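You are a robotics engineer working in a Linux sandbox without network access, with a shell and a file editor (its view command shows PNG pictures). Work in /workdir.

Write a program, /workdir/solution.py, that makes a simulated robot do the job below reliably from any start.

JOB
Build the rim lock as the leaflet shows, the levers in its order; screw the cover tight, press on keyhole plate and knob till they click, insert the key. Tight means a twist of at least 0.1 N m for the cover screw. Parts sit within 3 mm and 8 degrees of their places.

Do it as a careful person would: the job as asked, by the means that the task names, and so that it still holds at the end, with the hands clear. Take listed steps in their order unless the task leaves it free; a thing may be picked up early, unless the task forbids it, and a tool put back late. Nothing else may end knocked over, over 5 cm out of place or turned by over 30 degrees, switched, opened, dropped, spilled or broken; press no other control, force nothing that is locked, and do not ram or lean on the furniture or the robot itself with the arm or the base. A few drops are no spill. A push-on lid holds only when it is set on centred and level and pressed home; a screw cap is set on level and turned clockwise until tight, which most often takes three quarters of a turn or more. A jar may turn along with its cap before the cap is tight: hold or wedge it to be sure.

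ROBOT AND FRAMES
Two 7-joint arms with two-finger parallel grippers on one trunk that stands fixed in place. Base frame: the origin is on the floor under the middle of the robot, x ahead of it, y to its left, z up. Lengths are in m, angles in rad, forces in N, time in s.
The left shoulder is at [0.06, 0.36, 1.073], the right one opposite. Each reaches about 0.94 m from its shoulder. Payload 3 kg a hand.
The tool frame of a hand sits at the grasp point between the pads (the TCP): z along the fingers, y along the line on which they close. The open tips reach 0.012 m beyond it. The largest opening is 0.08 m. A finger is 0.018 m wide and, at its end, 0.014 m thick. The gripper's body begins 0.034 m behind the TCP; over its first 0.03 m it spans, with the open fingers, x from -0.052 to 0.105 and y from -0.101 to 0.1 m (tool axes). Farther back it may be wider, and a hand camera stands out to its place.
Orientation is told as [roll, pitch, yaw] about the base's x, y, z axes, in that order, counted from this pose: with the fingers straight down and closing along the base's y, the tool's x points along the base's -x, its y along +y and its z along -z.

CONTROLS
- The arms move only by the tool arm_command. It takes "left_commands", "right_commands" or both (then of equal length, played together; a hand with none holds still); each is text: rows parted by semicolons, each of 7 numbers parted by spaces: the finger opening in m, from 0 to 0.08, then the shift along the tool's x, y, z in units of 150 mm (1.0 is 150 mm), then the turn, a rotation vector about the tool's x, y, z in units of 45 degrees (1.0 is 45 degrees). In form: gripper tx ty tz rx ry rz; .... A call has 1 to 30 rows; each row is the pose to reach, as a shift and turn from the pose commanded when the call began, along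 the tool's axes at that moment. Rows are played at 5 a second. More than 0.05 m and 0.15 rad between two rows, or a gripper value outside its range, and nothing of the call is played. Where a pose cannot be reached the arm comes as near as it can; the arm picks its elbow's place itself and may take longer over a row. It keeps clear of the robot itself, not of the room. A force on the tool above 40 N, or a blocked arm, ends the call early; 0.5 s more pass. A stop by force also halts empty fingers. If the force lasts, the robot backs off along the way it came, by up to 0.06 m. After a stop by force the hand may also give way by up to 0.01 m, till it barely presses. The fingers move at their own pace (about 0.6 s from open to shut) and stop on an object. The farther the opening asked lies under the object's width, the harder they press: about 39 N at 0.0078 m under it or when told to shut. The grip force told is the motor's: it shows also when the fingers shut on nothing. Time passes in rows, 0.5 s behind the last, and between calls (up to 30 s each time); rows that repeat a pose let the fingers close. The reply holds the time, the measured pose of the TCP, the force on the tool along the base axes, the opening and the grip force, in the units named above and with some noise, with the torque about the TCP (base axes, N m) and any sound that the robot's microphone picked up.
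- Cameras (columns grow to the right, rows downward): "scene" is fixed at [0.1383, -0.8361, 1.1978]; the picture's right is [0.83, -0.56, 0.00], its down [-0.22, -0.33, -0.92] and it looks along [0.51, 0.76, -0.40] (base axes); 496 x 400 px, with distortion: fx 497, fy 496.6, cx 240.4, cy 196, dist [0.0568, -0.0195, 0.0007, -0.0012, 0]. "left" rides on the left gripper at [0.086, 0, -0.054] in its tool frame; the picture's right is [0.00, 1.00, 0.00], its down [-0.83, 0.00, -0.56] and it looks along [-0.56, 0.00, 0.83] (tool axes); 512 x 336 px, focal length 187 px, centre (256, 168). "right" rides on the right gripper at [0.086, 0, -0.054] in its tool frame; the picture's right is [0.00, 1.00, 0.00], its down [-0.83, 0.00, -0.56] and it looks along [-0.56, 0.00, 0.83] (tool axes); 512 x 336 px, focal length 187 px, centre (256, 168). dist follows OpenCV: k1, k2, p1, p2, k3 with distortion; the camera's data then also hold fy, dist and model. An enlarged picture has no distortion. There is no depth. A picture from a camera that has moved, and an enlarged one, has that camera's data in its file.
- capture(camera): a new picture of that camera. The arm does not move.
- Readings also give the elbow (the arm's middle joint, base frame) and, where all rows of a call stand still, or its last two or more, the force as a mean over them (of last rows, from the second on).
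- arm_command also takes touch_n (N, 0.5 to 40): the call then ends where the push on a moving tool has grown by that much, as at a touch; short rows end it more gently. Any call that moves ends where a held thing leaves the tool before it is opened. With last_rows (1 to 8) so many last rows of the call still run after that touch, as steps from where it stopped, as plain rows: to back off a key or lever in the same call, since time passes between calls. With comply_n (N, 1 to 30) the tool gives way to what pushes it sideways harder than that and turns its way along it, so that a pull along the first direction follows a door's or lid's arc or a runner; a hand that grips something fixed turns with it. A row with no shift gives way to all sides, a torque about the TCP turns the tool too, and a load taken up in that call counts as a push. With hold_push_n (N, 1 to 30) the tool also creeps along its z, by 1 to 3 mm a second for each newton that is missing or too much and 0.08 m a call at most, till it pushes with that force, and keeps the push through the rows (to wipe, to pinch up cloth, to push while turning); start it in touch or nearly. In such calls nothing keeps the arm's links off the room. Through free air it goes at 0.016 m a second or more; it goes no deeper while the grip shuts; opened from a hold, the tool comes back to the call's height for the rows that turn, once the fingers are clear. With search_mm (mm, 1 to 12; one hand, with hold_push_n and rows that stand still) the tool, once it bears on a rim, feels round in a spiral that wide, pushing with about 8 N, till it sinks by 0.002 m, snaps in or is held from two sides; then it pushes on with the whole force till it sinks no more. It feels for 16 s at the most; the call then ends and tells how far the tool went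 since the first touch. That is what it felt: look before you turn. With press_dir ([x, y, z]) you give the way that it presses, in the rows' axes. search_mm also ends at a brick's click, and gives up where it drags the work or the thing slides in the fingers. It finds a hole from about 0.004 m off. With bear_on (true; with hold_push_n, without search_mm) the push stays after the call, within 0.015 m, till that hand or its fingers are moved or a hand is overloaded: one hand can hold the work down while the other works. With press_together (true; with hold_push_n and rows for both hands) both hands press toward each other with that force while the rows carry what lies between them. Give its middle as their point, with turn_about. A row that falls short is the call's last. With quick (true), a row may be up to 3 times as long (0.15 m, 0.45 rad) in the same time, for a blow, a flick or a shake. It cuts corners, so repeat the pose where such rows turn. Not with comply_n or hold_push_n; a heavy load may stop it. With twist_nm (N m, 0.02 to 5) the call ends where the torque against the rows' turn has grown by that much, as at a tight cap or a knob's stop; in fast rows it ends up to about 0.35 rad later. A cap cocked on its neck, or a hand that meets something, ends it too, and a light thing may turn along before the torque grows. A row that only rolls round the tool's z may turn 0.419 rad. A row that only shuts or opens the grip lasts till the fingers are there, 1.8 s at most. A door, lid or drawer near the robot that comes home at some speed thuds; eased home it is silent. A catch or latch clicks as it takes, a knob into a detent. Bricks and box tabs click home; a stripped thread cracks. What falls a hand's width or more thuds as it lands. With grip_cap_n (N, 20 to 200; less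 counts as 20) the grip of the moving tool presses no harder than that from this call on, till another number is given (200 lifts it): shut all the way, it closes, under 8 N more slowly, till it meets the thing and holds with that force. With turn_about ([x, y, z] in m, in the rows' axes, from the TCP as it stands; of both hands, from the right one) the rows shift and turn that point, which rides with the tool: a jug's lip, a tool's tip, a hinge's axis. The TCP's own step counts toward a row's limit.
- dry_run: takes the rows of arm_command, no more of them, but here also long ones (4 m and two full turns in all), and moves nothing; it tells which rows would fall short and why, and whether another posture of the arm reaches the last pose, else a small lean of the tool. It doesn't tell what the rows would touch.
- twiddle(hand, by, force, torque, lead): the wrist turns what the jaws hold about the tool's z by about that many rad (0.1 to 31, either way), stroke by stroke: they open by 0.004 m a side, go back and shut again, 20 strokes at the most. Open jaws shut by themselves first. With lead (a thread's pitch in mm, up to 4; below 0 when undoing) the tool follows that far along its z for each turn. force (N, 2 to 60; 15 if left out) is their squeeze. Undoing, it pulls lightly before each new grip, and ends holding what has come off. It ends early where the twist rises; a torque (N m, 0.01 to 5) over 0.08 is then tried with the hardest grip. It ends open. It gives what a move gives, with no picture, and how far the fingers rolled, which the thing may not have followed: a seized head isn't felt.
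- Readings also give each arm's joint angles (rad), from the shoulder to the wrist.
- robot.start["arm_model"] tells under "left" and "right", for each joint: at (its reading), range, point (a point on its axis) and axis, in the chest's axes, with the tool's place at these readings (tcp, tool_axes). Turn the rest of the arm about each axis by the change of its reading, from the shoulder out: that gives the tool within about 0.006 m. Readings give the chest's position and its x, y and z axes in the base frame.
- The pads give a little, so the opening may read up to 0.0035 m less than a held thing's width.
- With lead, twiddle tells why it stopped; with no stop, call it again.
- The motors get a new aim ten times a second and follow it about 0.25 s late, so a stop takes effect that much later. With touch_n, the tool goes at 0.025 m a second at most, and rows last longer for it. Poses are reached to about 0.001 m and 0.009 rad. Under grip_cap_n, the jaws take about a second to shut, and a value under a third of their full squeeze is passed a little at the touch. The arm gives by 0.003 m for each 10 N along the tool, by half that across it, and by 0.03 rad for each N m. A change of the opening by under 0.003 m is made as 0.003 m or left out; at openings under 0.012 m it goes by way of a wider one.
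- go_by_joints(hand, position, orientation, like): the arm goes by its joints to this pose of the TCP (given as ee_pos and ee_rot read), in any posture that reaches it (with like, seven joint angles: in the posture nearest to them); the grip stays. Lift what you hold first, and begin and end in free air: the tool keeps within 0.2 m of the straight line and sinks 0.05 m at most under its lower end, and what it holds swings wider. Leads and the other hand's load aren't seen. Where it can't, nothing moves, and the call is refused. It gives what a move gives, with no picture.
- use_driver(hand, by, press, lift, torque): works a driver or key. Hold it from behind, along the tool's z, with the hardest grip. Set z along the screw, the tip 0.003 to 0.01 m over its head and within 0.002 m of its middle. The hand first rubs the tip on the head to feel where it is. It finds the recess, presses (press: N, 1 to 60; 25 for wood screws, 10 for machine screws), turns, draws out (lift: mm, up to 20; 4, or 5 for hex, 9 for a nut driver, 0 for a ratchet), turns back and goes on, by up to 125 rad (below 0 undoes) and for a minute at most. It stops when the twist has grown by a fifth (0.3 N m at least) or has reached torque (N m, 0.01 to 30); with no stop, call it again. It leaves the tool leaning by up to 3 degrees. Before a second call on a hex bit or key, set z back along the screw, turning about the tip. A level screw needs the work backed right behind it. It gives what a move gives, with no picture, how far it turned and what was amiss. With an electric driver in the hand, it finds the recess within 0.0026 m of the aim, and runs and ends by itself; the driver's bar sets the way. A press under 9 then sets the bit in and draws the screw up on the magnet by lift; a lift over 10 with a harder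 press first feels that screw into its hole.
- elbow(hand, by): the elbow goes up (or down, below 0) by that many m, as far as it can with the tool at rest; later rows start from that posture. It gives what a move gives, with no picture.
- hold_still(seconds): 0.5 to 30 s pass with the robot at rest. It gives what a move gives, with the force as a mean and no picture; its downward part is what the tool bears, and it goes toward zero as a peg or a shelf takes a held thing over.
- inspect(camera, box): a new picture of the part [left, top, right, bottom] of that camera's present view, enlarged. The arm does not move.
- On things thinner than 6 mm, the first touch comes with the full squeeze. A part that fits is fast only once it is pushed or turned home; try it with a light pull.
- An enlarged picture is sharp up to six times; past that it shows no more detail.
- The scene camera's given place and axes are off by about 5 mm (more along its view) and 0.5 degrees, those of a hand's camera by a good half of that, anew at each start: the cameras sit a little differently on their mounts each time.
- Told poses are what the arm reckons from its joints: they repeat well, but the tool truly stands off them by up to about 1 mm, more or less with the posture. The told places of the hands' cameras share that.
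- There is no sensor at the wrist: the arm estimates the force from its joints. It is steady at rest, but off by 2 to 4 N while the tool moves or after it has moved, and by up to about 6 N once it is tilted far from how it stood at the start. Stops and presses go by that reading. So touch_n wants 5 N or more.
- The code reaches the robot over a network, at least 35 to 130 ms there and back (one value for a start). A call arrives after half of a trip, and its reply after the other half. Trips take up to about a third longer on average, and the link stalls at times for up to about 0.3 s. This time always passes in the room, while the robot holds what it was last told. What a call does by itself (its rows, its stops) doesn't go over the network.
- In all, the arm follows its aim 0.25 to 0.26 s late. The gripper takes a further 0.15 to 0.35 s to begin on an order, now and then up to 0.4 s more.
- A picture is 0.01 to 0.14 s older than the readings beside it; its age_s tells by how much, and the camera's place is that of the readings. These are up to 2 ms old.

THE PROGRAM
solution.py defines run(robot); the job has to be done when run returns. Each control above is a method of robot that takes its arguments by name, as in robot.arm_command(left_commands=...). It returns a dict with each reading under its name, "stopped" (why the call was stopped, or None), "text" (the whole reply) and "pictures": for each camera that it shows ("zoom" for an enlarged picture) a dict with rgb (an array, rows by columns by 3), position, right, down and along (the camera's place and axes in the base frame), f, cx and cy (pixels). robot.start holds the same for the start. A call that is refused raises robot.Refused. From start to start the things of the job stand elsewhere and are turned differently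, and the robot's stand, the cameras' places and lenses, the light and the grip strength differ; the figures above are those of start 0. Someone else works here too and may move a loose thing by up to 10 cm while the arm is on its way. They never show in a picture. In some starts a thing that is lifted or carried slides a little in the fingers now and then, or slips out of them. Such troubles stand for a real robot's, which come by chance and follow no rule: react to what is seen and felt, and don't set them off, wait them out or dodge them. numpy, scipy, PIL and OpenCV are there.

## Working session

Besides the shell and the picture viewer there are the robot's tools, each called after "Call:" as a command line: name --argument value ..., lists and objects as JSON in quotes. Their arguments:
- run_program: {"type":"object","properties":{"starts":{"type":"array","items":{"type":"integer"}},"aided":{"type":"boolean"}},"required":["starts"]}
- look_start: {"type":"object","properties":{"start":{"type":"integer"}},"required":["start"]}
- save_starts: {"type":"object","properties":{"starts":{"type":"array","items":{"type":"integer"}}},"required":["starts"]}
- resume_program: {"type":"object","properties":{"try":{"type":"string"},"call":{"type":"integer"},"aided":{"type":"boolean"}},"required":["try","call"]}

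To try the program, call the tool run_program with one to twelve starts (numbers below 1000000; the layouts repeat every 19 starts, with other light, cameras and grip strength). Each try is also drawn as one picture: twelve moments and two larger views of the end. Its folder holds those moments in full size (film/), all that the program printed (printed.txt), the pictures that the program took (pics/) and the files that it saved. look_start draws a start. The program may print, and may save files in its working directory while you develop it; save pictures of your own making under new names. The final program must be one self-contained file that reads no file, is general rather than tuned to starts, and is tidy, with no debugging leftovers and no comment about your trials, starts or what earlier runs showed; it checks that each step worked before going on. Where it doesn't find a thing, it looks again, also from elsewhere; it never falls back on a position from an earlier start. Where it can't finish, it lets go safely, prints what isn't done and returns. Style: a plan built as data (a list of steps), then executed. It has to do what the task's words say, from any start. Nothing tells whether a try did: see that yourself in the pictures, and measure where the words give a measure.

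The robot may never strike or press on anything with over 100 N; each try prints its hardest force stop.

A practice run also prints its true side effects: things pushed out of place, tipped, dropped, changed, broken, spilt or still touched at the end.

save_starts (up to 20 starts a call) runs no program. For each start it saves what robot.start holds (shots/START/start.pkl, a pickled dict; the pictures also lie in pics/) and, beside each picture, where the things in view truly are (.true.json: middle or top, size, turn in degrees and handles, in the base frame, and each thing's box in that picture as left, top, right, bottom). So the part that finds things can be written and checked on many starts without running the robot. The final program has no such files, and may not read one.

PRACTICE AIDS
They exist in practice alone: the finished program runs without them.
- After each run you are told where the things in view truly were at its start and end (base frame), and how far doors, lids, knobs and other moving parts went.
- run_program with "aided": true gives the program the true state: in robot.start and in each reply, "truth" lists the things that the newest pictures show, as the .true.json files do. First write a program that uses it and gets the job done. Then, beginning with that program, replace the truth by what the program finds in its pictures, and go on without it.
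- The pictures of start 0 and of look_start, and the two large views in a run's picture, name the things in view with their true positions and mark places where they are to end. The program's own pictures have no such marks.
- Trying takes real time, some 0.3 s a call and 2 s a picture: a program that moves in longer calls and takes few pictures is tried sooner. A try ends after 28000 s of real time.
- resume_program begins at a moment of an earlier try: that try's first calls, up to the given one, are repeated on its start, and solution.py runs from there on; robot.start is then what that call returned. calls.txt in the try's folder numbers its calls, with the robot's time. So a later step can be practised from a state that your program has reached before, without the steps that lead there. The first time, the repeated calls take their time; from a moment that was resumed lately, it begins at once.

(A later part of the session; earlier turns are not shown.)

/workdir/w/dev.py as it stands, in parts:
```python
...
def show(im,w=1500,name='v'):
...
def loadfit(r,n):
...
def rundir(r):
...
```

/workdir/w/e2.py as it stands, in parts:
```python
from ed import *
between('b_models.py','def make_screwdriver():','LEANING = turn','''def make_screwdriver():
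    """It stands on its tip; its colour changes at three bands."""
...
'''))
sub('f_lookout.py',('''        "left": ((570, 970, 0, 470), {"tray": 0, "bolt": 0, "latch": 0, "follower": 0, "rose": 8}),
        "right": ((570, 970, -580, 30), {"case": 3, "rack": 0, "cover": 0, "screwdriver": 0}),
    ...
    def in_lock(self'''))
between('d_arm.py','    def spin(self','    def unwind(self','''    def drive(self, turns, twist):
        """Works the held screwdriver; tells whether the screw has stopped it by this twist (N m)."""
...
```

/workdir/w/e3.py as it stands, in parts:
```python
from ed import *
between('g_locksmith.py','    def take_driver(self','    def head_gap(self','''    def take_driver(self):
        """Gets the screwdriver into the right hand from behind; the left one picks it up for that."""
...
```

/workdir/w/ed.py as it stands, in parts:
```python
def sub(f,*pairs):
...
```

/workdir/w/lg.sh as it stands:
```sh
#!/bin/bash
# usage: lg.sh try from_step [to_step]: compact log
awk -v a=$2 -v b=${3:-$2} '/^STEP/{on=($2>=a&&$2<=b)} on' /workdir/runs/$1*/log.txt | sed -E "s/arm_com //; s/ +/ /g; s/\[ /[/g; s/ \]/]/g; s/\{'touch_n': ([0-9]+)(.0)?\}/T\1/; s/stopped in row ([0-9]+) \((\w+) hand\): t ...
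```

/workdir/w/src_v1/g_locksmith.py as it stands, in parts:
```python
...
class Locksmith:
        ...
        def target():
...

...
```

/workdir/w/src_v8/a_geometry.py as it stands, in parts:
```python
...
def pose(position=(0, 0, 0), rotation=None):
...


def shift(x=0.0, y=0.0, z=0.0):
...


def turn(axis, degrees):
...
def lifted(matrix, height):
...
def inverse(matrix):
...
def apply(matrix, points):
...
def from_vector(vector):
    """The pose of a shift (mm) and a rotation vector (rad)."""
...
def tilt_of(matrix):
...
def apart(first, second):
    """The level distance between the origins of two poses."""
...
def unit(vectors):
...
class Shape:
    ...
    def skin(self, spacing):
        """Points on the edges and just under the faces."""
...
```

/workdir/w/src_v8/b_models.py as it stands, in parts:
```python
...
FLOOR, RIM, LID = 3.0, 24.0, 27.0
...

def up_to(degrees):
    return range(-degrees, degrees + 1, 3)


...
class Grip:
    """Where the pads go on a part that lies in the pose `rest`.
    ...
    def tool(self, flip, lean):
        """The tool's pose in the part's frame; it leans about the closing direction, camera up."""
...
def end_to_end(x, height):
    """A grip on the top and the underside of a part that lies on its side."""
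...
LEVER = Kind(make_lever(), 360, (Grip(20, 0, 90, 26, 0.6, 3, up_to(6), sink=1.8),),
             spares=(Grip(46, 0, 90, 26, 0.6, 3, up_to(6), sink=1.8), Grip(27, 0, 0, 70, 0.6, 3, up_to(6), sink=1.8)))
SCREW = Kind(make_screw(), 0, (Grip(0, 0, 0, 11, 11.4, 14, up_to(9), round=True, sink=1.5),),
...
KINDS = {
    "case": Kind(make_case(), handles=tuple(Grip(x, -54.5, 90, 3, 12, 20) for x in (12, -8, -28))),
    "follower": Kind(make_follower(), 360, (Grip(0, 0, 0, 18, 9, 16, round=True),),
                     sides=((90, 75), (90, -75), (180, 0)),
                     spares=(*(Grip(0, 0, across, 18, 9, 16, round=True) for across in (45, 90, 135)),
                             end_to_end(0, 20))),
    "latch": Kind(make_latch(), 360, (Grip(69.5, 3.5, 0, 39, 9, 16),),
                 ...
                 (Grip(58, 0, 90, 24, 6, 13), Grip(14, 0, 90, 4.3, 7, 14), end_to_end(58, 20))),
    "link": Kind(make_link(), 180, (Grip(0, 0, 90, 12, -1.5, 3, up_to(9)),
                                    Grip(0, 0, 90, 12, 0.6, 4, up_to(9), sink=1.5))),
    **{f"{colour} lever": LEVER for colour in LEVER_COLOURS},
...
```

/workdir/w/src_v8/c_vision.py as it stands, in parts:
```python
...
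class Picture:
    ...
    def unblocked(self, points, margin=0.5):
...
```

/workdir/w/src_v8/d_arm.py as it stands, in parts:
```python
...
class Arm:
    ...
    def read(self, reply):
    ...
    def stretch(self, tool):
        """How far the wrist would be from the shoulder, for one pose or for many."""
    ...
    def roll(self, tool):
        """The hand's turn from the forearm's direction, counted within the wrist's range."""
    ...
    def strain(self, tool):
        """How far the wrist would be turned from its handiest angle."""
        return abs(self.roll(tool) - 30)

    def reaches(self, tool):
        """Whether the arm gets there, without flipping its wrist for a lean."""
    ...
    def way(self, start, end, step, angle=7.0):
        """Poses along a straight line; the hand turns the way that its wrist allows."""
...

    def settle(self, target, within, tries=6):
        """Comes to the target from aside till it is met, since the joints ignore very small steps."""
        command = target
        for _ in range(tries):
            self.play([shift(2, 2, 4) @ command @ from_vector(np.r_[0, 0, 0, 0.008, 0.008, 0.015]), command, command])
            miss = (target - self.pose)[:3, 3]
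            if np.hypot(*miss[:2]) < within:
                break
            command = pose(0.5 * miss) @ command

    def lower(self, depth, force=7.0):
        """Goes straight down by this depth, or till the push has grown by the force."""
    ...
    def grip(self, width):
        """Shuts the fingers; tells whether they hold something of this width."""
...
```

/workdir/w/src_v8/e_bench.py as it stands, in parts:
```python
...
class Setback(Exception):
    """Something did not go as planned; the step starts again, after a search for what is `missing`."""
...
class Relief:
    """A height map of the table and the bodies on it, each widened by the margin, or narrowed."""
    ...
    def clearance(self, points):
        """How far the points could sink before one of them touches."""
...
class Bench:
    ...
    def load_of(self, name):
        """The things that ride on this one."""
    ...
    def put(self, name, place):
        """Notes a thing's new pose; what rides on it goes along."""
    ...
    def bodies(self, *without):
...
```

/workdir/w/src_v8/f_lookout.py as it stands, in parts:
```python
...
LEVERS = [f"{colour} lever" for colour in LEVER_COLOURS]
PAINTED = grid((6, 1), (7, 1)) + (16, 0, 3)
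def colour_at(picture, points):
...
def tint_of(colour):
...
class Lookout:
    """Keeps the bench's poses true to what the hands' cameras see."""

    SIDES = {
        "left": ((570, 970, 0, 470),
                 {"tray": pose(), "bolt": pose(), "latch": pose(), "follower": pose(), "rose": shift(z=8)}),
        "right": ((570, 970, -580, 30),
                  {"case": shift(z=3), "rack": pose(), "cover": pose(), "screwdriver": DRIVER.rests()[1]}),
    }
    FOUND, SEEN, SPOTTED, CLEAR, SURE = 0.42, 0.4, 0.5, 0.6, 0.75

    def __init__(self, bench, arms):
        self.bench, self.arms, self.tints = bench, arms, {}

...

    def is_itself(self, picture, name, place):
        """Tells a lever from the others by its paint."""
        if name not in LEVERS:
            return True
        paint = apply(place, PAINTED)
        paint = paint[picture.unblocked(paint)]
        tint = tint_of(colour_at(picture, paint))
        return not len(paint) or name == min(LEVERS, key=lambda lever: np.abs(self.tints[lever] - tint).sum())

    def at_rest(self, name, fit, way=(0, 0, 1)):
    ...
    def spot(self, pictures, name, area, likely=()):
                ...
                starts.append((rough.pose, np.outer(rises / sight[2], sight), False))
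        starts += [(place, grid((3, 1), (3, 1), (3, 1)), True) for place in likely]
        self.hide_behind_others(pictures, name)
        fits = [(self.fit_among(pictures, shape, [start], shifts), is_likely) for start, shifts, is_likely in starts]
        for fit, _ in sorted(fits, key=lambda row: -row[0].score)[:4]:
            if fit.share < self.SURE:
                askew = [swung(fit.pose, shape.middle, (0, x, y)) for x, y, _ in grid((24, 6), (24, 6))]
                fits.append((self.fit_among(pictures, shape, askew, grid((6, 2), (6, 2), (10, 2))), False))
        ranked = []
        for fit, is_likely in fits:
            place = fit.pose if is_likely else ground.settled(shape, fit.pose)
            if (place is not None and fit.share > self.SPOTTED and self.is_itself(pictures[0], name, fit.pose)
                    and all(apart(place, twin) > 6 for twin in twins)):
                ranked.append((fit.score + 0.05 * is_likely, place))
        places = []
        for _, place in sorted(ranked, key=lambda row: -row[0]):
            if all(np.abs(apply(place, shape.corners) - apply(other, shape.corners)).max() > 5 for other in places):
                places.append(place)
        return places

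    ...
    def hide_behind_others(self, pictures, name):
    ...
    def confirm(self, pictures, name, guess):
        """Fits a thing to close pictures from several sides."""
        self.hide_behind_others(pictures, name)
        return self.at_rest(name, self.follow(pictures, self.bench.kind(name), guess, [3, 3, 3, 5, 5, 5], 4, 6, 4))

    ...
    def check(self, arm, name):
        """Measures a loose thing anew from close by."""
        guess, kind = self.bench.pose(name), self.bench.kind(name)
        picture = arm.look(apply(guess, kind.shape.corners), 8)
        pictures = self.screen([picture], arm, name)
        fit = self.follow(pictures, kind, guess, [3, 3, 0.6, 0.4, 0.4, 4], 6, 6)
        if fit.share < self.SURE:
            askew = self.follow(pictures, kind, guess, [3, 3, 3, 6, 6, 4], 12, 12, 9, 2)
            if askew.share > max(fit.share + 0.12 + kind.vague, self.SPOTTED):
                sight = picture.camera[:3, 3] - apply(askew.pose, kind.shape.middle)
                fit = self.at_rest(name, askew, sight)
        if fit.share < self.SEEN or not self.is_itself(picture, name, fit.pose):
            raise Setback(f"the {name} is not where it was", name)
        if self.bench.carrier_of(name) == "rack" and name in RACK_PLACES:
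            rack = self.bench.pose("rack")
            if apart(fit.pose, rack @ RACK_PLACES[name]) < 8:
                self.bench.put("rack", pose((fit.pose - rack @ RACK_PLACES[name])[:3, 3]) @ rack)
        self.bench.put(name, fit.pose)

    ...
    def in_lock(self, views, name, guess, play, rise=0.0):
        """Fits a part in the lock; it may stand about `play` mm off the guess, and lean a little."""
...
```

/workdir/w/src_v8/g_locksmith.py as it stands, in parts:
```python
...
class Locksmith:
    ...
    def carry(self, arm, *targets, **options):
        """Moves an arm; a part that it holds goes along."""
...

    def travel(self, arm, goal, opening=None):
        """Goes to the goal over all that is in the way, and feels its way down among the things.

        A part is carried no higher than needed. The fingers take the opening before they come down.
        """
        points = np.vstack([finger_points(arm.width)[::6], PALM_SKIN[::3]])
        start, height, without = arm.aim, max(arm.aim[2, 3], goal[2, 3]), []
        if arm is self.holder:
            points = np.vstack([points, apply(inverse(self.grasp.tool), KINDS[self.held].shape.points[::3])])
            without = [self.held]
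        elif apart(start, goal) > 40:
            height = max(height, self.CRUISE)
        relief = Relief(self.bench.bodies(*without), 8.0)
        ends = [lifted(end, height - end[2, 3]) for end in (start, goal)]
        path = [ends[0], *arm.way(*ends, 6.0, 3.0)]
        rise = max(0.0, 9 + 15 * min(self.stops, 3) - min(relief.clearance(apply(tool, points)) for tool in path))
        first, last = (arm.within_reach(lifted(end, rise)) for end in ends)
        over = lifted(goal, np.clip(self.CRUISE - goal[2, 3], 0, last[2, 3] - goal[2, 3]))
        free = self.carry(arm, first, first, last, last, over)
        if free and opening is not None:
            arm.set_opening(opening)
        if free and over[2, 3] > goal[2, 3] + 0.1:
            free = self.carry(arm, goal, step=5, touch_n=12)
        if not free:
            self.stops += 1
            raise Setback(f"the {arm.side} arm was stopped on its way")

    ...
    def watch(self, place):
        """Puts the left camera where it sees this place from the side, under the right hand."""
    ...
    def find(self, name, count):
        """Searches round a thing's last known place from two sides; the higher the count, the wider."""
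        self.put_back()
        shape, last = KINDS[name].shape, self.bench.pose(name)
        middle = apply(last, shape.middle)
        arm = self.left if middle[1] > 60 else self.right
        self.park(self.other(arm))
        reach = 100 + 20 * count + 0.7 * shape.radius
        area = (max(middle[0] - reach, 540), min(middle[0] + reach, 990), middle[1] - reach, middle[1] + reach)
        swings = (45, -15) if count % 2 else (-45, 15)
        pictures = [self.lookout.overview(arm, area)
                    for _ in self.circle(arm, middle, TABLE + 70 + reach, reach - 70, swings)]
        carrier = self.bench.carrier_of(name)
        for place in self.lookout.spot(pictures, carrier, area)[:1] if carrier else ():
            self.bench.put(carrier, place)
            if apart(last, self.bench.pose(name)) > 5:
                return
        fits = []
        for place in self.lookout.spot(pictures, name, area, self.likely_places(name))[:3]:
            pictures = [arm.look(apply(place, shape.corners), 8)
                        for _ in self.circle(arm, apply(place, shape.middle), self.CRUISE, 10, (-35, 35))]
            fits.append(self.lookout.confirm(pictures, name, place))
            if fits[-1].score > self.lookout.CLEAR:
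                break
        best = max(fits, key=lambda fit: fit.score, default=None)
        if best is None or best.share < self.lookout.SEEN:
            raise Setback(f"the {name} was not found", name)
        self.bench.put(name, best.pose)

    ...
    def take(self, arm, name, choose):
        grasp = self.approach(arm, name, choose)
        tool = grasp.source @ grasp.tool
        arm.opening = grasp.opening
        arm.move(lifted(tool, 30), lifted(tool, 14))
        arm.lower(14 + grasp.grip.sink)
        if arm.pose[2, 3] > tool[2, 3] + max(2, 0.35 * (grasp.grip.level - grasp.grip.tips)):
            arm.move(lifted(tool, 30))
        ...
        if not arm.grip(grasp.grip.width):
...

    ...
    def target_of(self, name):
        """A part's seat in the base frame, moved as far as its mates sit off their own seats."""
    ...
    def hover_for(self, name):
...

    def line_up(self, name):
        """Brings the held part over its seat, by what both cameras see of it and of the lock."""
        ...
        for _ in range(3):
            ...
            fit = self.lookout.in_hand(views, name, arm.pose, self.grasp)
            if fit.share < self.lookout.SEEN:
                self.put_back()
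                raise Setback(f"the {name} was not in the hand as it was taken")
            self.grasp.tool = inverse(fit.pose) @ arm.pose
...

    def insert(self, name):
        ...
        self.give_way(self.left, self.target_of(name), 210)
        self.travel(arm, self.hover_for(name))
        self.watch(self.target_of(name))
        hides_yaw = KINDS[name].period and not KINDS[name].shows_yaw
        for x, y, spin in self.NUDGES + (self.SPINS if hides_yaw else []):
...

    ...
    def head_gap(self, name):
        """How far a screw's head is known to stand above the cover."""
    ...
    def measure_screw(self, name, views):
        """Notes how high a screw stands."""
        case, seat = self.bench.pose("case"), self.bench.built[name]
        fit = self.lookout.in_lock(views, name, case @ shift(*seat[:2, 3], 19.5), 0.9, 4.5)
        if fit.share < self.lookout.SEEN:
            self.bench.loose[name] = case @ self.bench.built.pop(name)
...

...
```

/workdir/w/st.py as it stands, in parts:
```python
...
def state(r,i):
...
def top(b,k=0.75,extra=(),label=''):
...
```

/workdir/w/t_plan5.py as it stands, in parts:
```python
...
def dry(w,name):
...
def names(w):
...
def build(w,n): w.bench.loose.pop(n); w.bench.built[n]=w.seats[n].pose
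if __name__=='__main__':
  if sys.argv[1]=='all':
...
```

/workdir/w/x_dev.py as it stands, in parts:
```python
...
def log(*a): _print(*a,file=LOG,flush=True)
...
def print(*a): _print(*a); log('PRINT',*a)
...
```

```bash
cd /workdir/w; cat > e1.py <<'E'
from ed import *
sub('d_arm.py',
('''        """How far the wrist would be turned from its handiest angle."""
        return abs(self.roll(tool) - 30)''','''        """How far the wrist would be turned from its handiest angle; a nearly straight arm counts too."""
        return abs(self.roll(tool) - 30) + 15 * max(self.stretch(tool) - self.LONGEST + 8, 0)'''),
('''    def settle(self, target, within, tries=6):''','''    def take_bearings(self):
        """In free air, takes the position read back as the commanded one if the two have drifted apart."""
        if np.linalg.norm((self.aim - self.pose)[:3, 3]) > 1.2:
            self.aim = pose(self.pose[:3, 3], self.aim[:3, :3])

    def settle(self, target, within, tries=6):'''))
sub('b_models.py',
('''             spares=(Grip(46, 0, 90, 26, 0.6, 3, up_to(6), sink=1.8), Grip(27, 0, 0, 70, 0.6, 3, up_to(6), sink=1.8)))''',
'''             spares=(Grip(46, 0, 90, 26, 0.6, 3, up_to(12), sink=1.8),
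                     *(Grip(27, y, 0, 70, tips, 3, up_to(12), sink=1.8) for tips in (0.6, 1.7) for y in (0, 7, -7))))'''),
('''(Grip(0, 0, 90, 12, -1.5, 3, up_to(9)),
                                    Grip(0, 0, 90, 12, 0.6, 4, up_to(9), sink=1.5))''','''(Grip(0, 0, 90, 12, -1.5, 3, up_to(18)),
                                    Grip(0, 0, 90, 12, 0.6, 4, up_to(18), sink=1.5))'''))
sub('g_locksmith.py',
('''    def travel(self, arm, goal, opening=None):''','''    def travel(self, arm, goal, opening=None, via=()):'''),
('''        ends = [lifted(end, height - end[2, 3]) for end in (start, goal)]
        path = [ends[0], *arm.way(*ends, 6.0, 3.0)]''','''        ends = [lifted(end, height - end[2, 3]) for end in (start, *via, goal)]
        path = [ends[0], *chain(*(arm.way(*leg, 6.0, 3.0) for leg in zip(ends, ends[1:])))]'''),
('''        first, last = (arm.within_reach''','''        first, *between, last = (arm.within_reach'''),
('''        free = self.carry(arm, first, first, last, last, over)
''','''        free = self.carry(arm, first, first, *between, last, last, over)
        arm.take_bearings()
'''),
('''        arm.lower(14 + grasp.grip.sink)''','''        arm.lower(arm.pose[2, 3] - tool[2, 3] + grasp.grip.sink)'''),
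('''        self.travel(arm, self.hover_for(name))
        self.watch(self.target_of(name))
''','''        self.bring_over(self.hover_for(name))
        self.watch(self.target_of(name))
'''),
('''    def line_up(self, name):''','''    def bring_over(self, hover):
        """Carries the held part to this pose; it is turned beside the lock, not swung about above it."""
        back = (self.right.aim - hover)[:3, 3]
        turned = pose(back * 130 / max(np.linalg.norm(back), 130)) @ hover
        self.travel(self.right, hover, via=[turned] if self.right.reaches(turned) else [])

    def line_up(self, name):'''),
('''        """Notes how high a screw stands."""
        case, seat = self.bench.pose("case"), self.bench.built[name]
        fit = self.lookout.in_lock(views, name, case @ shift(*seat[:2, 3], 19.5), 0.9, 4.5)
''','''        """Notes how high a screw stands; it can only have gone down."""
        case, seat = self.bench.pose("case"), self.bench.built[name]
        span = max(self.head_gap(name), 0) / 2 + 0.9
        fit = self.lookout.in_lock(views, name, case @ shift(*seat[:2, 3], LID - 12 + span), 0.9, span)
'''),
('''        if fit.share < self.lookout.SEEN:
            raise Setback(f"the {name} does not show in its place", name)
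        middle''','''        if fit.share < self.lookout.SEEN or not self.lookout.is_itself([views[0][1]], name, fit.pose):
            raise Setback(f"the {name} does not show in its place", name)
        middle'''),
('''            fits.append(self.lookout.confirm(pictures, name, place))
            if fits[-1].score > self.lookout.CLEAR:
                break
''','''            fit = self.lookout.confirm(pictures, name, place)
            if self.lookout.is_itself(pictures, name, fit.pose):
                fits.append(fit)
                if fit.score > self.lookout.CLEAR:
                    break
'''))
sub('f_lookout.py',
('''    def is_itself(self, picture, name, place):
        """Tells a lever from the others by its paint."""
        if name not in LEVERS:
            return True
        paint = apply(place, PAINTED)
        paint = paint[picture.unblocked(paint)]
        tint = tint_of(colour_at(picture, paint))
        return not len(paint) or name == min(LEVERS, key=lambda lever: np.abs(self.tints[lever] - tint).sum())
''','''    def is_itself(self, pictures, name, place):
        """Tells a lever from the others by its paint, which has to show."""
        if name not in LEVERS:
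            return True
        paint = apply(place, PAINTED)
        picture = max(pictures, key=lambda picture: picture.unblocked(paint).sum())
        paint = paint[picture.unblocked(paint)]
        tint = tint_of(colour_at(picture, paint))
        return len(paint) > 10 and name == min(LEVERS, key=lambda lever: np.abs(self.tints[lever] - tint).sum())
'''),
('''            if (place is not None and fit.share > self.SPOTTED and self.is_itself(pictures[0], name, fit.pose)
                    and all(apart(place, twin) > 6 for twin in twins)):''','''            if (place is not None and fit.share > least and self.is_itself(pictures, name, fit.pose)
                    and all(apart(place, twin) > 6 for twin in twins)):'''),
('''        ranked = []
        for fit, is_likely in fits:''','''        ranked, least = [], self.SPOTTED - 0.14 * bool(self.bench.load_of(name))
        for fit, is_likely in fits:'''),
('''        """Fits a thing to close pictures from several sides."""
        self.hide_behind_others(pictures, name)
''','''        """Fits a thing to close pictures from several sides; what rides on it has moved along."""
        self.hide_behind_others(pictures, name)
        change = guess @ inverse(self.bench.pose(name))
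        for picture in pictures:
            picture.blockers += [(KINDS[part].shape, change @ self.bench.pose(part))
                                 for part in self.bench.load_of(name) if part != "cover"]
'''),
('''not self.is_itself(picture, name, fit.pose):''','''not self.is_itself(pictures, name, fit.pose):'''))
E
python3 e1.py; grep -n "def is_toppled" -A4 ../src/a_geometry.py
cat > t_tint.py <<'E'
from st import *
import re
for r in ['038_start%d'%i for i in range(49,60)]:
    w=state(r,10); L=w.lookout; step=0; out=[]
    for l in open(rundir(r)+'/log.txt'):
        if l.startswith('STEP'): step=int(l.split()[1])
        m=re.match(r'\s+fit(\d+) (sits|check) lever',l)
        if m and 10<=step<=14:
            name=w.lever_order[step-10]; P,d=loadfit(r,int(m[1])); paint=apply(d['pose'],PAINTED); u=P[0].unblocked(paint)
            t=tint_of(colour_at(P[0],paint[u])); ds={n:np.abs(L.tints[n]-t).sum() for n in LEVERS}; own=ds.pop(name)
            out.append('%s%s:%d %.2f/%.2f'%(m[2][0],name[0],u.sum(),own,min(ds.values()))+('!!' if own>.6*min(ds.values()) or u.sum()<40 else ''))
    print(r[-2:],' '.join(o for o in out if o[0]=='s' or '!' in o))
E
python3 t_tint.py
```

```text
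71:def is_toppled(matrix):
72-    return tilt_of(matrix) > 50
73-
74-
75-def apart(first, second):
49 cr:195 0.38/0.50!! cr:195 0.31/0.46!! sr:188 0.25/0.09!! sy:195 0.39/0.07!!
50 sr:195 0.22/0.47 sy:195 0.08/0.39 sg:195 0.20/0.49 sb:195 0.02/0.52 sw:195 0.04/0.29
51 sr:195 0.26/0.49 sy:195 0.08/0.38 sg:195 0.18/0.45 sb:195 0.02/0.49 sw:195 0.07/0.26
52 cr:195 0.32/0.45!! sr:192 0.31/0.43!! sy:195 0.14/0.35 sg:195 0.26/0.50 sb:195 0.19/0.56 sw:195 0.04/0.21
53 cr:195 0.35/0.50!! cr:195 0.32/0.47!! sr:195 0.29/0.47!! sy:195 0.10/0.37 sg:195 0.25/0.49 sb:195 0.07/0.55 sw:195 0.02/0.23
54 cr:195 0.39/0.50!! cr:195 0.30/0.47!! sr:195 0.31/0.46!! sy:195 0.09/0.36 sg:195 0.26/0.49 sb:195 0.06/0.54 sw:195 0.03/0.22
55 cr:195 0.31/0.47!! sr:186 0.35/0.47!! sy:195 0.18/0.40 sg:195 0.18/0.42 sb:195 0.05/0.50 sw:195 0.04/0.25
56 cr:195 0.30/0.48!! cr:195 0.33/0.50!! sr:192 0.29/0.48!! sy:195 0.10/0.39 sg:195 0.23/0.48 sb:195 0.05/0.56 sw:195 0.02/0.24
57 sr:195 0.21/0.45 sy:195 0.42/0.14!! sg:195 0.13/0.47
58 cr:195 0.35/0.51!! sr:195 0.27/0.47 cy:195 0.39/0.09!! cy:195 0.39/0.09!! sy:195 0.09/0.39 sg:195 0.24/0.48 sb:195 0.04/0.53 sw:195 0.03/0.22
59 cr:195 0.33/0.48!! sr:181 0.29/0.46!! sy:195 0.10/0.34 sg:195 0.25/0.48 sb:195 0.07/0.48 sw:195 0.06/0.22
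```

```bash
cd /workdir/w; python3 - <<'E'
import re
s=open('t_tint.py').read()
s=s.replace("ds={n:np.abs(L.tints[n]-t).sum() for n in LEVERS}","F=lambda t:(t-L.tints['white lever'])/(np.linalg.norm(t-L.tints['white lever'])+0.15); ds={n:np.linalg.norm(F(L.tints[n])-F(t)) for n in LEVERS}")
open('t_tint.py','w').write(s)
E
python3 t_tint.py; W=150 ./lg.sh 038_start58 11 | grep "check\|TRUE\|PRINT\|confirm" | head
```

```text
49 sr:188 0.41/0.11!! sy:195 0.44/0.22!!
50 sr:195 0.09/0.55 sy:195 0.04/0.54 sg:195 0.12/0.67 sb:195 0.01/0.69 sw:195 0.13/0.53
51 sr:195 0.10/0.56 sy:195 0.06/0.52 sg:195 0.13/0.65 sb:195 0.02/0.68 sw:195 0.23/0.46
52 sr:192 0.13/0.52 sy:195 0.07/0.52 sg:195 0.18/0.68 sb:195 0.12/0.71 sw:195 0.15/0.44
53 sr:195 0.12/0.55 sy:195 0.04/0.53 sg:195 0.19/0.67 sb:195 0.04/0.70 sw:195 0.08/0.47
54 sr:195 0.13/0.54 sy:195 0.04/0.53 sg:195 0.18/0.67 sb:195 0.04/0.70 sw:195 0.12/0.47
55 sr:186 0.19/0.62 sy:195 0.16/0.53 sg:195 0.17/0.64 sb:195 0.03/0.68 sw:195 0.15/0.42
56 sr:192 0.12/0.56 sy:195 0.04/0.55 sg:195 0.16/0.67 sb:195 0.03/0.70 sw:195 0.06/0.48
57 sr:195 0.08/0.54 sy:195 0.53/0.06!! sg:195 0.08/0.66
58 sr:195 0.11/0.55 cy:195 0.39/0.28!! cy:195 0.39/0.27!! sy:195 0.04/0.54 sg:195 0.17/0.67 sb:195 0.03/0.69 sw:195 0.12/0.46
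59 sr:181 0.12/0.54 sy:195 0.05/0.49 sg:195 0.18/0.67 sb:195 0.04/0.67 sw:195 0.21/0.45
 fit70 check lever p=[738.2 300.6 756.14] yaw -84.4 tilt 0.1 share 0.75 n 270 d0=[-0.65 1.91 0.13] [-0. 0.08 0.2]
 TRUE yellow lever [659. 39. 770.] -91.0 0
 TRUE yellow lever [659. 39. 749.] -91.0 0
 TRUE yellow lever [659. 39. 742.] -91.0 0
 TRUE yellow lever [649. -17. 741.] -90.0 0
 fit71 check lever p=[659.81 66.76 740.] yaw -89.5 tilt 0.0 share 0.24 n 85 d0=[0.24 -0.19 -0.] [-0. 0. 0.52]
 fit72 check lever p=[648.73 65.37 759.94] yaw -90.1 tilt 30.9 share 0.33 n 106 d0=[1.63 -11.27 19.94] [18.68 24.57 -4.21]
PRINT fit lever 2: the yellow lever is not where it was
 fit98 confirm lever p=[648.63 9.34 739.44] yaw -90.1 tilt 0.3 share 0.56 n 437 d0=[0.15 0.17 -0.66] [0.3 0.42 0.19]
 fit99 check lever p=[647.97 10.12 739.92] yaw -90.1 tilt 0.3 share 0.80 n 281 d0=[-0.78 -0.66 -0.11] [0. -0.03 0.06]
```

```bash
cd /workdir/w; cat > e1.py <<'E'
from ed import *
sub('f_lookout.py',
('''        tint = tint_of(colour_at(picture, paint))
        return len(paint) > 10 and name == min(LEVERS, key=lambda lever: np.abs(self.tints[lever] - tint).sum())
''','''        tints = np.array([tint_of(colour_at(picture, paint)), *(self.tints[lever] for lever in LEVERS)])
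        tints -= self.tints["white lever"]
        hues = tints / (np.linalg.norm(tints, axis=1, keepdims=True) + 0.22)
        return len(paint) > 10 and name == LEVERS[np.linalg.norm(hues[1:] - hues[0], axis=1).argmin()]
'''))
E
python3 e1.py
cat > t_fall.py <<'E'
from t_plan5 import *
from multiprocessing import Pool
def drop(G,sh,p,rng):
    pts=np.vstack([sh.points[::2],sh.skin(3.0)]); c=np.asarray(sh.middle)
    def rest(p): return lifted(p,-G.clearance(apply(p,pts)))
    p=rest(p); h=apply(p,c)[2]
    for k in range(500):
        s=rng.choice([1,.3]); m=apply(p,c)
        q=rest(pose(m+np.r_[rng.normal(0,1.0*s,2),0])@from_vector(np.r_[0,0,0,rng.normal(0,.06*s,2),rng.normal(0,.02*s)])@pose(-m)@p)
        g=apply(q,c); 
        if g[2]<h-0.25*np.hypot(*(g-m)[:2])-1e-3: p,h=q,g[2]
    return p
def job(a):
    kind,seed=a; rng=np.random.default_rng(seed)
    w=state('038_start%d'%rng.integers(49,60),4); N=names(w)
    name=w.lever_order[rng.integers(5)] if kind=='lever' else kind
    for n in N:
        if n==name: break
        build(w,n)
    sh=KINDS[name].shape; seat=w.target_of(name); G=Relief(w.bench.bodies(name),0.0)
    src=np.array([685,55]) if name in LEVERS+['latch','bolt','follower'] else w.bench.pose(name)[:2,3]
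    d=unit(src-apply(seat,sh.middle)[:2])*rng.uniform(5,130)+rng.normal(0,8,2)
    m=apply(seat,sh.middle); p=drop(G,sh,shift(*d)@pose(m)@turn('z',rng.normal(0,10))@pose(-m)@seat,rng)
    w.bench.loose[name]=p; loc=inverse(w.bench.pose('case'))@p
    im=top(w.bench,k=1.5)[170:520,560:1000].copy(); r=dry(w,name); cv2.putText(im,'%s %s t%.0f'%(name,r,tilt_of(p)),(4,16),0,.5,(255,255,255),1)
    return name,apply(loc,sh.middle).round(),round(tilt_of(p)),r,im
if __name__=='__main__':
    with Pool(2) as P: R=P.map(job,[(k,s) for k in sys.argv[2:] for s in range(int(sys.argv[1]))],1)
    for r in R: print(*r[:4])
    F=[r[4] for r in R if 'FAIL' in r[3]][:12]; print(len([r for r in R if 'FAIL' in r[3]]),'of',len(R))
    if F: show(pad([pad(F[i:i+4],1) for i in range(0,len(F),4)],0),1560)
E
time OMP_NUM_THREADS=1 python3 t_fall.py 30 lever
```

```text
blue lever [-33. -31.  11.] 27 FAIL
green lever [-117.  -32.    1.] 4 r4/0
yellow lever [-12. -33.  14.] 25 FAIL
red lever [-27.  -8.  26.] 44 l44*26>0,r0/0
white lever [-63. -31.  26.] 1 r1/0
white lever [-99. -73.  -2.] 0 l0*70>0,r0/0
green lever [-28. -72.  -1.] 0 l0*70>0,r0/0
blue lever [-106.  -38.   12.] 25 r22/3
yellow lever [-104.  -78.   -2.] 0 l0*70>0,r0/0
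white lever [-27. -55.  26.] 1 r1/0
white lever [-32. -31.  12.] 35 FAIL
red lever [-53. -29.  21.] 27 r27/0
yellow lever [-118.  -47.    1.] 4 r4/0
white lever [-94. -69.  -1.] 0 l0*70>0,r0/0
white lever [-17. -39.  10.] 26 FAIL
blue lever [-96. -41.  15.] 30 r27/3
green lever [-61. -15.  22.] 14 l15*70>0,r0/0
white lever [-20. -31.  13.] 40 l37*70>0,r0/0
yellow lever [-70. -53.  25.] 0 r0/0
green lever [-104.  -49.   13.] 25 r25/0
yellow lever [-52. -32.  23.] 23 r23/0
blue lever [-90. -69.  -1.] 1 l1*70>0,r0/0
yellow lever [-22. -34.   9.] 15 FAIL
blue lever [-60. -26.  24.] 13 r19/6
yellow lever [-33. -61.  24.] 22 r22/0
red lever [ 12. -25.  14.] 50 FAIL
green lever [-39. -23.  29.] 7 r7/0
blue lever [-35.  -7.  17.] 40 FAIL
white lever [-96. -70.  -2.] 0 l0*70>0,r0/0
red lever [-57. -24.  22.] 26 r26/0
7 of 30
real	0m9.479s
user	0m16.030s
sys	0m1.946s
```

View /workdir/w/v.png

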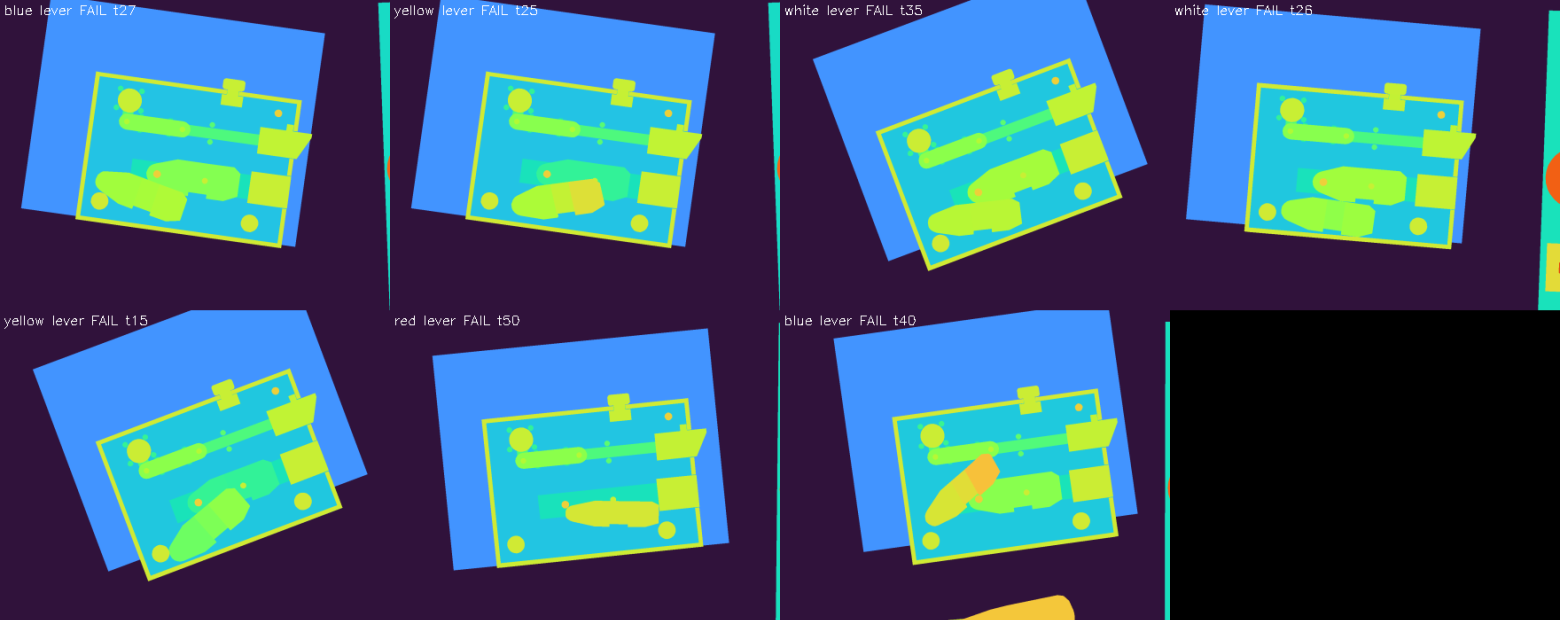

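```bash
cd /workdir/w; cat > e1.py <<'E'
from ed import *
sub('b_models.py',
('''             spares=(Grip(46, 0, 90, 26, 0.6, 3, up_to(12), sink=1.8),
                     *(Grip(27, y, 0, 70, tips, 3, up_to(12), sink=1.8) for tips in (0.6, 1.7) for y in (0, 7, -7))))''',
'''             spares=(*(Grip(x, 0, 90, 26, 0.6, 3, up_to(36, 6), sink=1.8) for x in (20, 46, 55)),
                     *(Grip(27, y, 0, 70, tips, 3, up_to(36, 6), sink=1.8) for tips in (0.6, 1.7) for y in (0, 7, -7))))'''),
('''def up_to(degrees):
    return range(-degrees, degrees + 1, 3)''','''def up_to(degrees, step=3):
    return range(-degrees, degrees + 1, step)'''))
E
python3 e1.py;  OMP_NUM_THREADS=1 python3 t_fall.py 80 lever | grep "FAIL\| of "
```

```text
blue lever [-33. -31.  11.] 27 FAIL
yellow lever [-12. -33.  14.] 25 FAIL
white lever [-32. -31.  12.] 35 FAIL
white lever [-17. -39.  10.] 26 FAIL
yellow lever [-22. -34.   9.] 15 FAIL
red lever [ 12. -25.  14.] 50 FAIL
blue lever [-35.  -7.  17.] 40 FAIL
blue lever [  2. -27.  22.] 30 FAIL
yellow lever [ 7.  1. 10.] 21 FAIL
red lever [-41. -26.   7.] 5 FAIL
10 of 80
```

View /workdir/w/v.png

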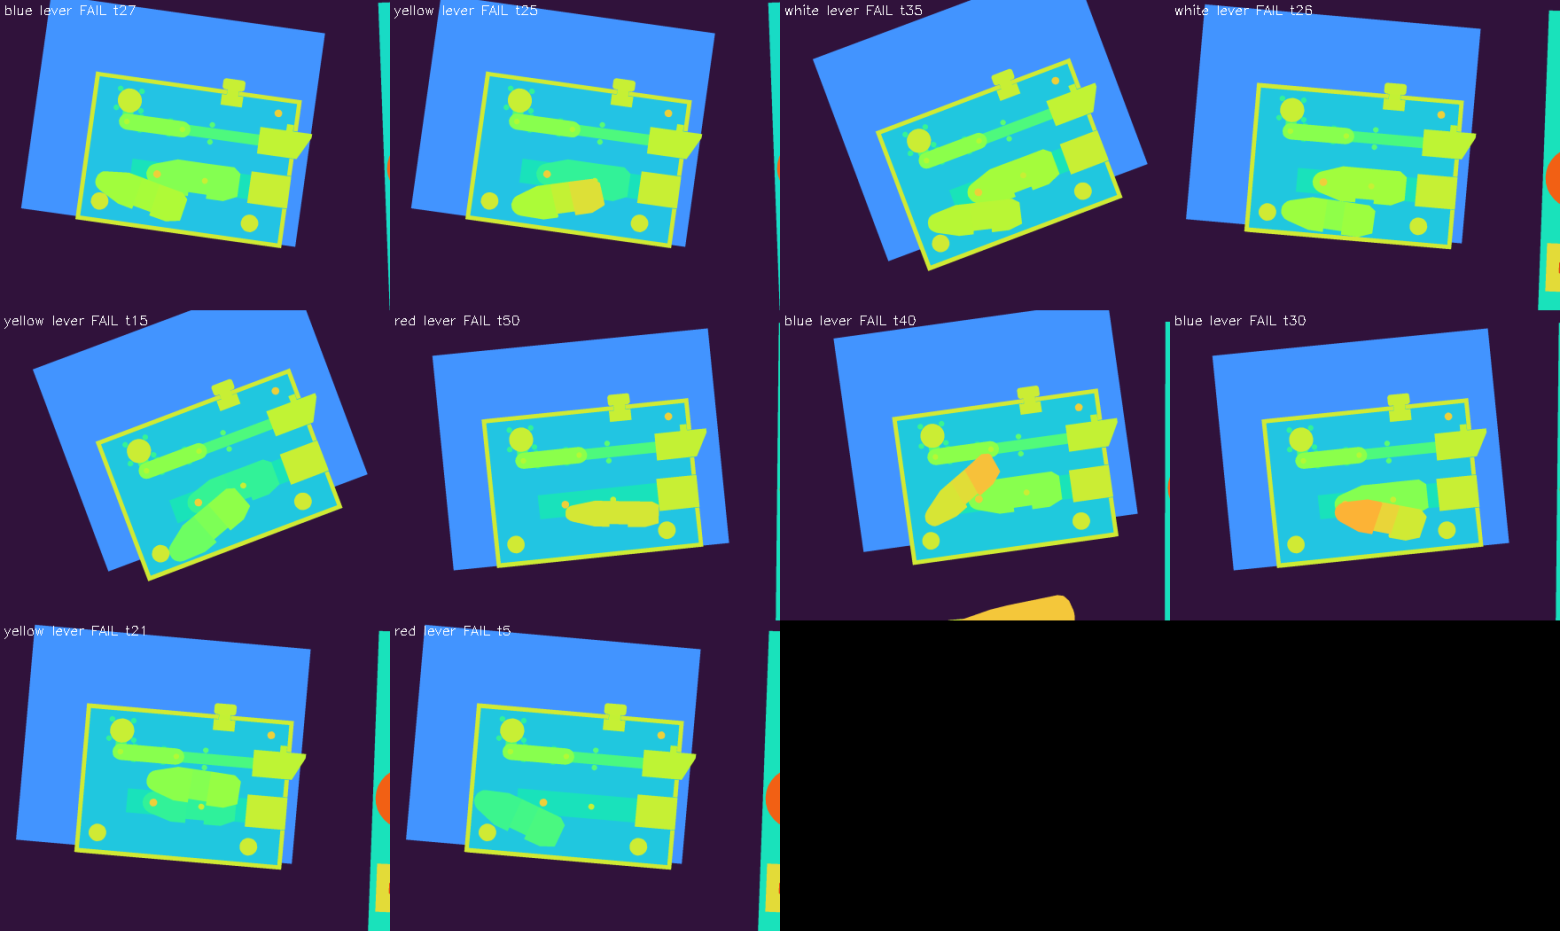

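```bash
cd /workdir/w; OMP_NUM_THREADS=1 timeout 550 python3 t_fall.py 20 latch bolt follower cover knob spindle > /tmp/fall.txt; awk '{k=$1; n[k]++; if(/FAIL/)f[k]++} END{for(k in n)print k,f[k]+0,n[k]}' /tmp/fall.txt; grep FAIL /tmp/fall.txt | head -30
```

```text
spindle 1 20
latch 1 20
bolt 1 20
follower 9 20
13 0 1
knob 1 20
cover 0 20
latch [11. 24. 18.] 32 FAIL
bolt [-18. -28.  24.] 10 FAIL
follower [-62.   5.  13.] 0 FAIL
follower [-95. -11.   9.] 0 FAIL
follower [-55. -17.  11.] 90 FAIL(27s)
follower [-114.  -78.   13.] 47 FAIL
follower [-64. -18.  13.] 0 FAIL
follower [-91.  16.  10.] 1 FAIL
follower [-92. -15.  10.] 0 FAIL
follower [-66.  16.  13.] 0 FAIL
follower [-88. -44.  10.] 0 FAIL
knob [ 6. 31. 45.] 64 FAIL
spindle [ 44. -39.  40.] 71 FAIL
```

View /workdir/w/v.png

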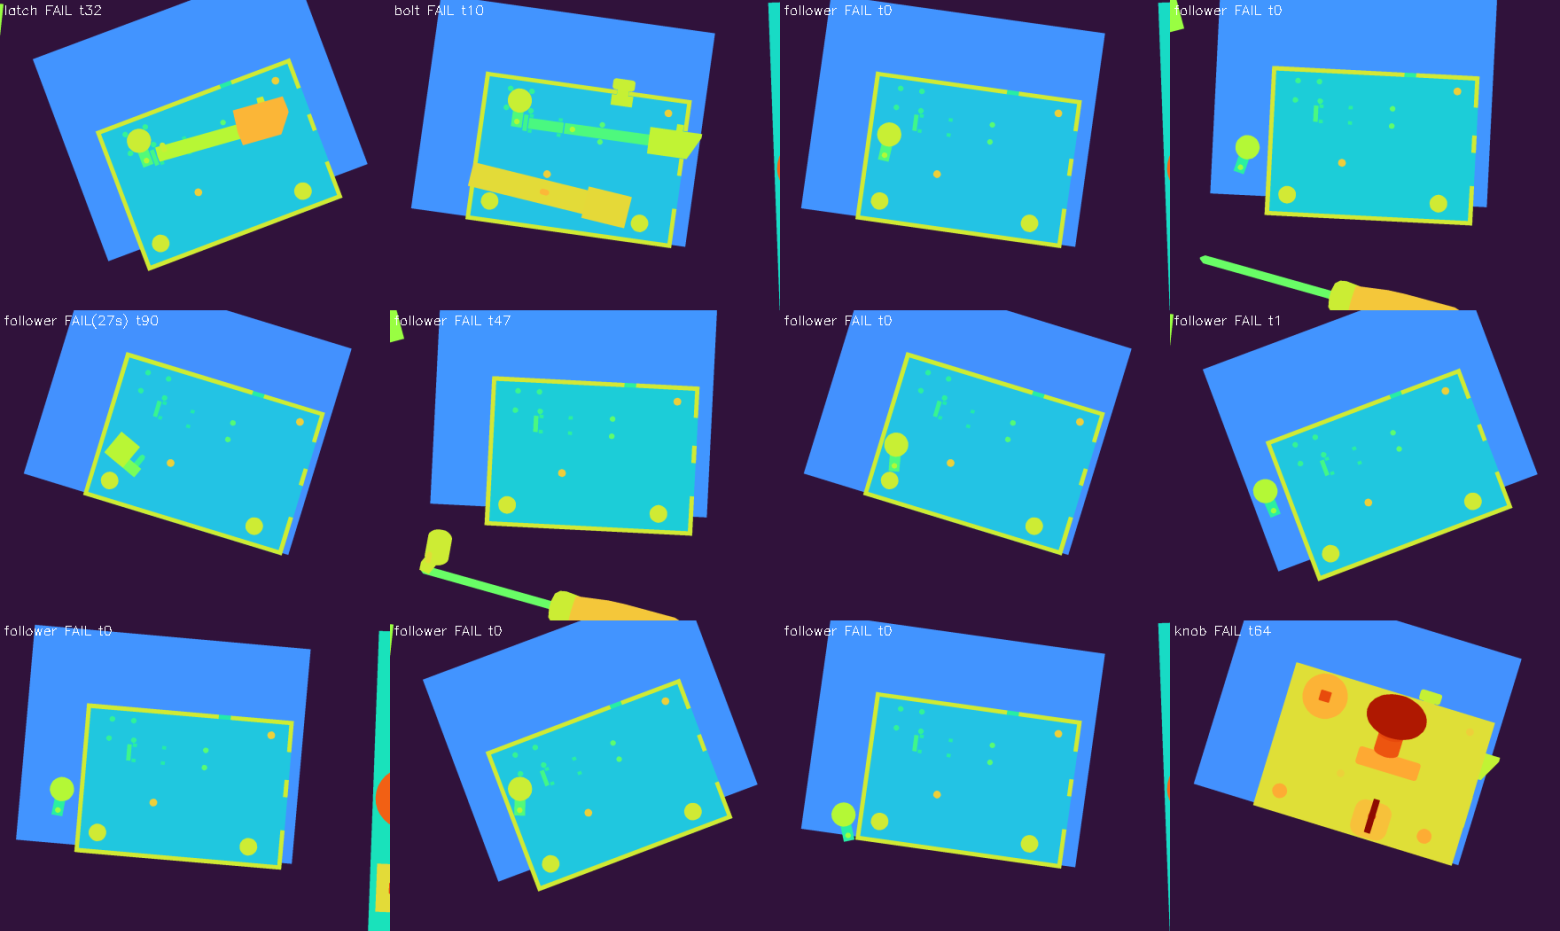

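```bash
cd /workdir/w; cat > e1.py <<'E'
from ed import *
sub('b_models.py',
('''                     spares=(*(Grip(0, 0, across, 18, 9, 16, round=True) for across in (45, 90, 135)),
                             end_to_end(0, 20))),''','''                     spares=(*(Grip(0, 0, across, 18, 9, 16, round=True) for across in (45, 90, 135)),
                             Grip(0, -5.5, 90, 29, 2, 7), end_to_end(0, 20))),'''))
E
python3 e1.py; OMP_NUM_THREADS=1 python3 t_fall.py 20 follower | grep "FAIL\| of "
cat > t1.py <<'E'
from t_plan5 import *
for dx in (0,6,12):
    w=state('038_start48',4); w.bench.put('case',shift(dx,0.3*dx)@w.bench.pose('case')); res=[]
    for n in names(w): res.append(n[:4]+':'+dry(w,n)+'@%.0f'%w.right.stretch(w.grasp.target@w.grasp.tool) if w.grasp is None or True and (r:=dry(w,n)) and False else n[:4]+':'+r+('@%.0f'%w.right.stretch(w.grasp.target@w.grasp.tool))); build(w,n)
    print(dx,' '.join(res),flush=True)
E
cat > t1.py <<'E'
from t_plan5 import *
for dx in (0,6,12):
    w=state('038_start48',4); w.bench.put('case',shift(dx,0.3*dx)@w.bench.pose('case')); res=[]
    for n in names(w):
        r=dry(w,n); res.append(n[:4]+':'+r+('@%.0f'%w.right.stretch(w.grasp.target@w.grasp.tool))); build(w,n)
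    print(dx,' '.join(res),flush=True)
E
(OMP_NUM_THREADS=1 python3 t1.py &  OMP_NUM_THREADS=1 python3 t_plan5.py all 038_start{49,51,52,53,56,57,59} 034_start23; wait)
```

```text
follower [-62.   5.  13.] 0 FAIL
follower [-55. -17.  11.] 90 FAIL(33s)
follower [-114.  -78.   13.] 47 FAIL
follower [-64. -18.  13.] 0 FAIL
follower [-66.  16.  13.] 0 FAIL
follower [-88. -44.  10.] 0 FAIL
6 of 20
038_start49 foll:l0>0,r0/0 latc:l0>0,r0/0 snib:r0/0 spri:r18/18 bolt:l9>0,r0/0 link:r0/0 red :l0>0,r0/0 yell:l0>0,r0/0 gree:r0/0 blue:l0>0,r3/3 whit:l0>0,r0/0 cove:r0/0 firs:r0/0 seco:r0/0 spin:r0/0 keyh:r0/0 rose:l0>0,r0/0 key:r3/0 knob:r0/0
0 foll:l0>0,r15/15@704 latc:S,l9>0,r0/0@698 snib:r6/6@708 spri:r18/18@708 bolt:l12>0,r0/0@663 link:r15/15@709 red :l0>0,r0/0@683 yell:l0>0,r0/0@683 gree:r0/0@682 blue:l0>0,r3/3@678 whit:l0>0,r0/0@681 cove:r0/0@696 firs:r0/0@637 seco:r0/0@679 spin:r12/12@708 keyh:r0/0@654 rose:l0>0,r12/12@706 key:r3/0@651 knob:r12/12@706
038_start51 foll:l0>0,r3/3 latc:l9>0,r0/0 snib:r0/0 spri:r18/18 bolt:l18>0,r0/0 link:r0/0 red :l0>0,r0/0 yell:l0>0,r0/0 gree:r0/0 blue:l0>0,r0/0 whit:l0>0,r0/0 cove:r0/0 firs:r0/0 seco:r0/0 spin:r3/3 keyh:r0/0 rose:l0>0,r3/3 key:r3/0 knob:r3/3
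6 foll:l0>0,r18/18@702 latc:S,l9>0,r0/0@704 snib:r9/9@705 spri:r18/18@714 bolt:l12>0,r0/0@669 link:r18/18@713 red :l0>0,r0/0@689 yell:l0>0,r0/0@689 gree:r0/0@688 blue:l0>0,r3/3@684 whit:l0>0,r0/0@688 cove:r0/0@702 firs:r0/0@643 seco:r0/0@685 spin:r15/15@705 keyh:r0/0@660 rose:l0>0,r12/12@712 key:r3/0@657 knob:r15/15@704
038_start52 foll:l0>0,r9/9 latc:S,l0>0,r0/0 snib:r12/12 spri:r18/18 bolt:l21>0,r0/0 link:r0/0 red :r0/0 yell:l0>0,r0/0 gree:r0/0 blue:l0>0,r0/0 whit:l0>0,r0/0 cove:r0/0 firs:r0/0 seco:r0/0 spin:r9/9 keyh:r0/0 rose:r6/6 key:r3/0 knob:r9/9
12 foll:l0>0,r18/18@708 latc:S,l9>0,r0/0@711 snib:r12/12@702 spri:S,FAIL@702 bolt:l12>0,r0/0@657 link:r12/12@705 red :l0>0,r0/0@676 yell:l0>0,r0/0@675 gree:r0/0@675 blue:l0>0,r3/3@671 whit:l0>0,r0/0@674 cove:r0/0@689 firs:r0/0@631 seco:r0/0@670 spin:r9/9@708 keyh:r0/0@647 rose:l0>0,r12/12@705 key:r3/0@644 knob:r9/9@706
038_start53 foll:l0>0,r12/12 latc:l9>0,r0/0 snib:r0/0 spri:r18/18 bolt:l9>0,r0/0 link:r0/0 red :l0>0,r0/0 yell:l0>0,r0/0 gree:r0/0 blue:l0>0,r3/3 whit:l0>0,r0/0 cove:r0/0 firs:r0/0 seco:r0/0 spin:r9/9 keyh:r0/0 rose:l0>0,r9/9 key:r3/0 knob:r9/9
038_start56 foll:l0>0,r6/6 latc:S,l6>0,r0/0 snib:r0/0 spri:r18/18 bolt:l21>0,r0/0 link:r0/0 red :l0>0,r0/0 yell:l0>0,r0/0 gree:r0/0 blue:l0>0,r3/3 whit:l0>0,r0/0 cove:r0/0 firs:r0/0 seco:r0/0 spin:r6/6 keyh:r0/0 rose:l0>0,r6/6 key:r3/0 knob:r6/6
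038_start57 foll:l0>0,r0/0 latc:l0>0,r0/0 snib:r0/0 spri:r18/18 bolt:l18>0,r0/0 link:r0/0 red :l0>0,r0/0 yell:l0>0,r0/0 gree:r0/0 blue:l0>0,r3/3 whit:l0>0,r0/0 cove:r0/0 firs:r0/0 seco:r0/0 spin:r0/0 keyh:r0/0 rose:l0>0,r0/0 key:r3/0 knob:r0/0
038_start59 foll:l0>0,r0/0 latc:S,l9>0,r0/0 snib:r0/0 spri:r18/18 bolt:l12>0,r0/0 link:r0/0 red :r3/3 yell:l0>0,r0/0 gree:r0/0 blue:l0>0,r3/3 whit:l0>0,r0/0 cove:r0/0 firs:r0/0 seco:r0/0 spin:r0/0 keyh:r0/0 rose:l0>0,r0/0 key:r3/0 knob:r0/0
034_start23 foll:l0>0,r9/9 latc:l0>0,r0/0 snib:r6/6 spri:r18/18 bolt:l21>0,r0/0 link:r0/0 red :l0>0,r0/0 yell:l0>0,r0/0 gree:r0/0 blue:l0>0,r3/3 whit:l0>0,r0/0 cove:r0/0 firs:r0/0 seco:r3/3 spin:r6/6 keyh:r0/0 rose:l0>0,r6/6 key:r0/3 knob:r6/6
```

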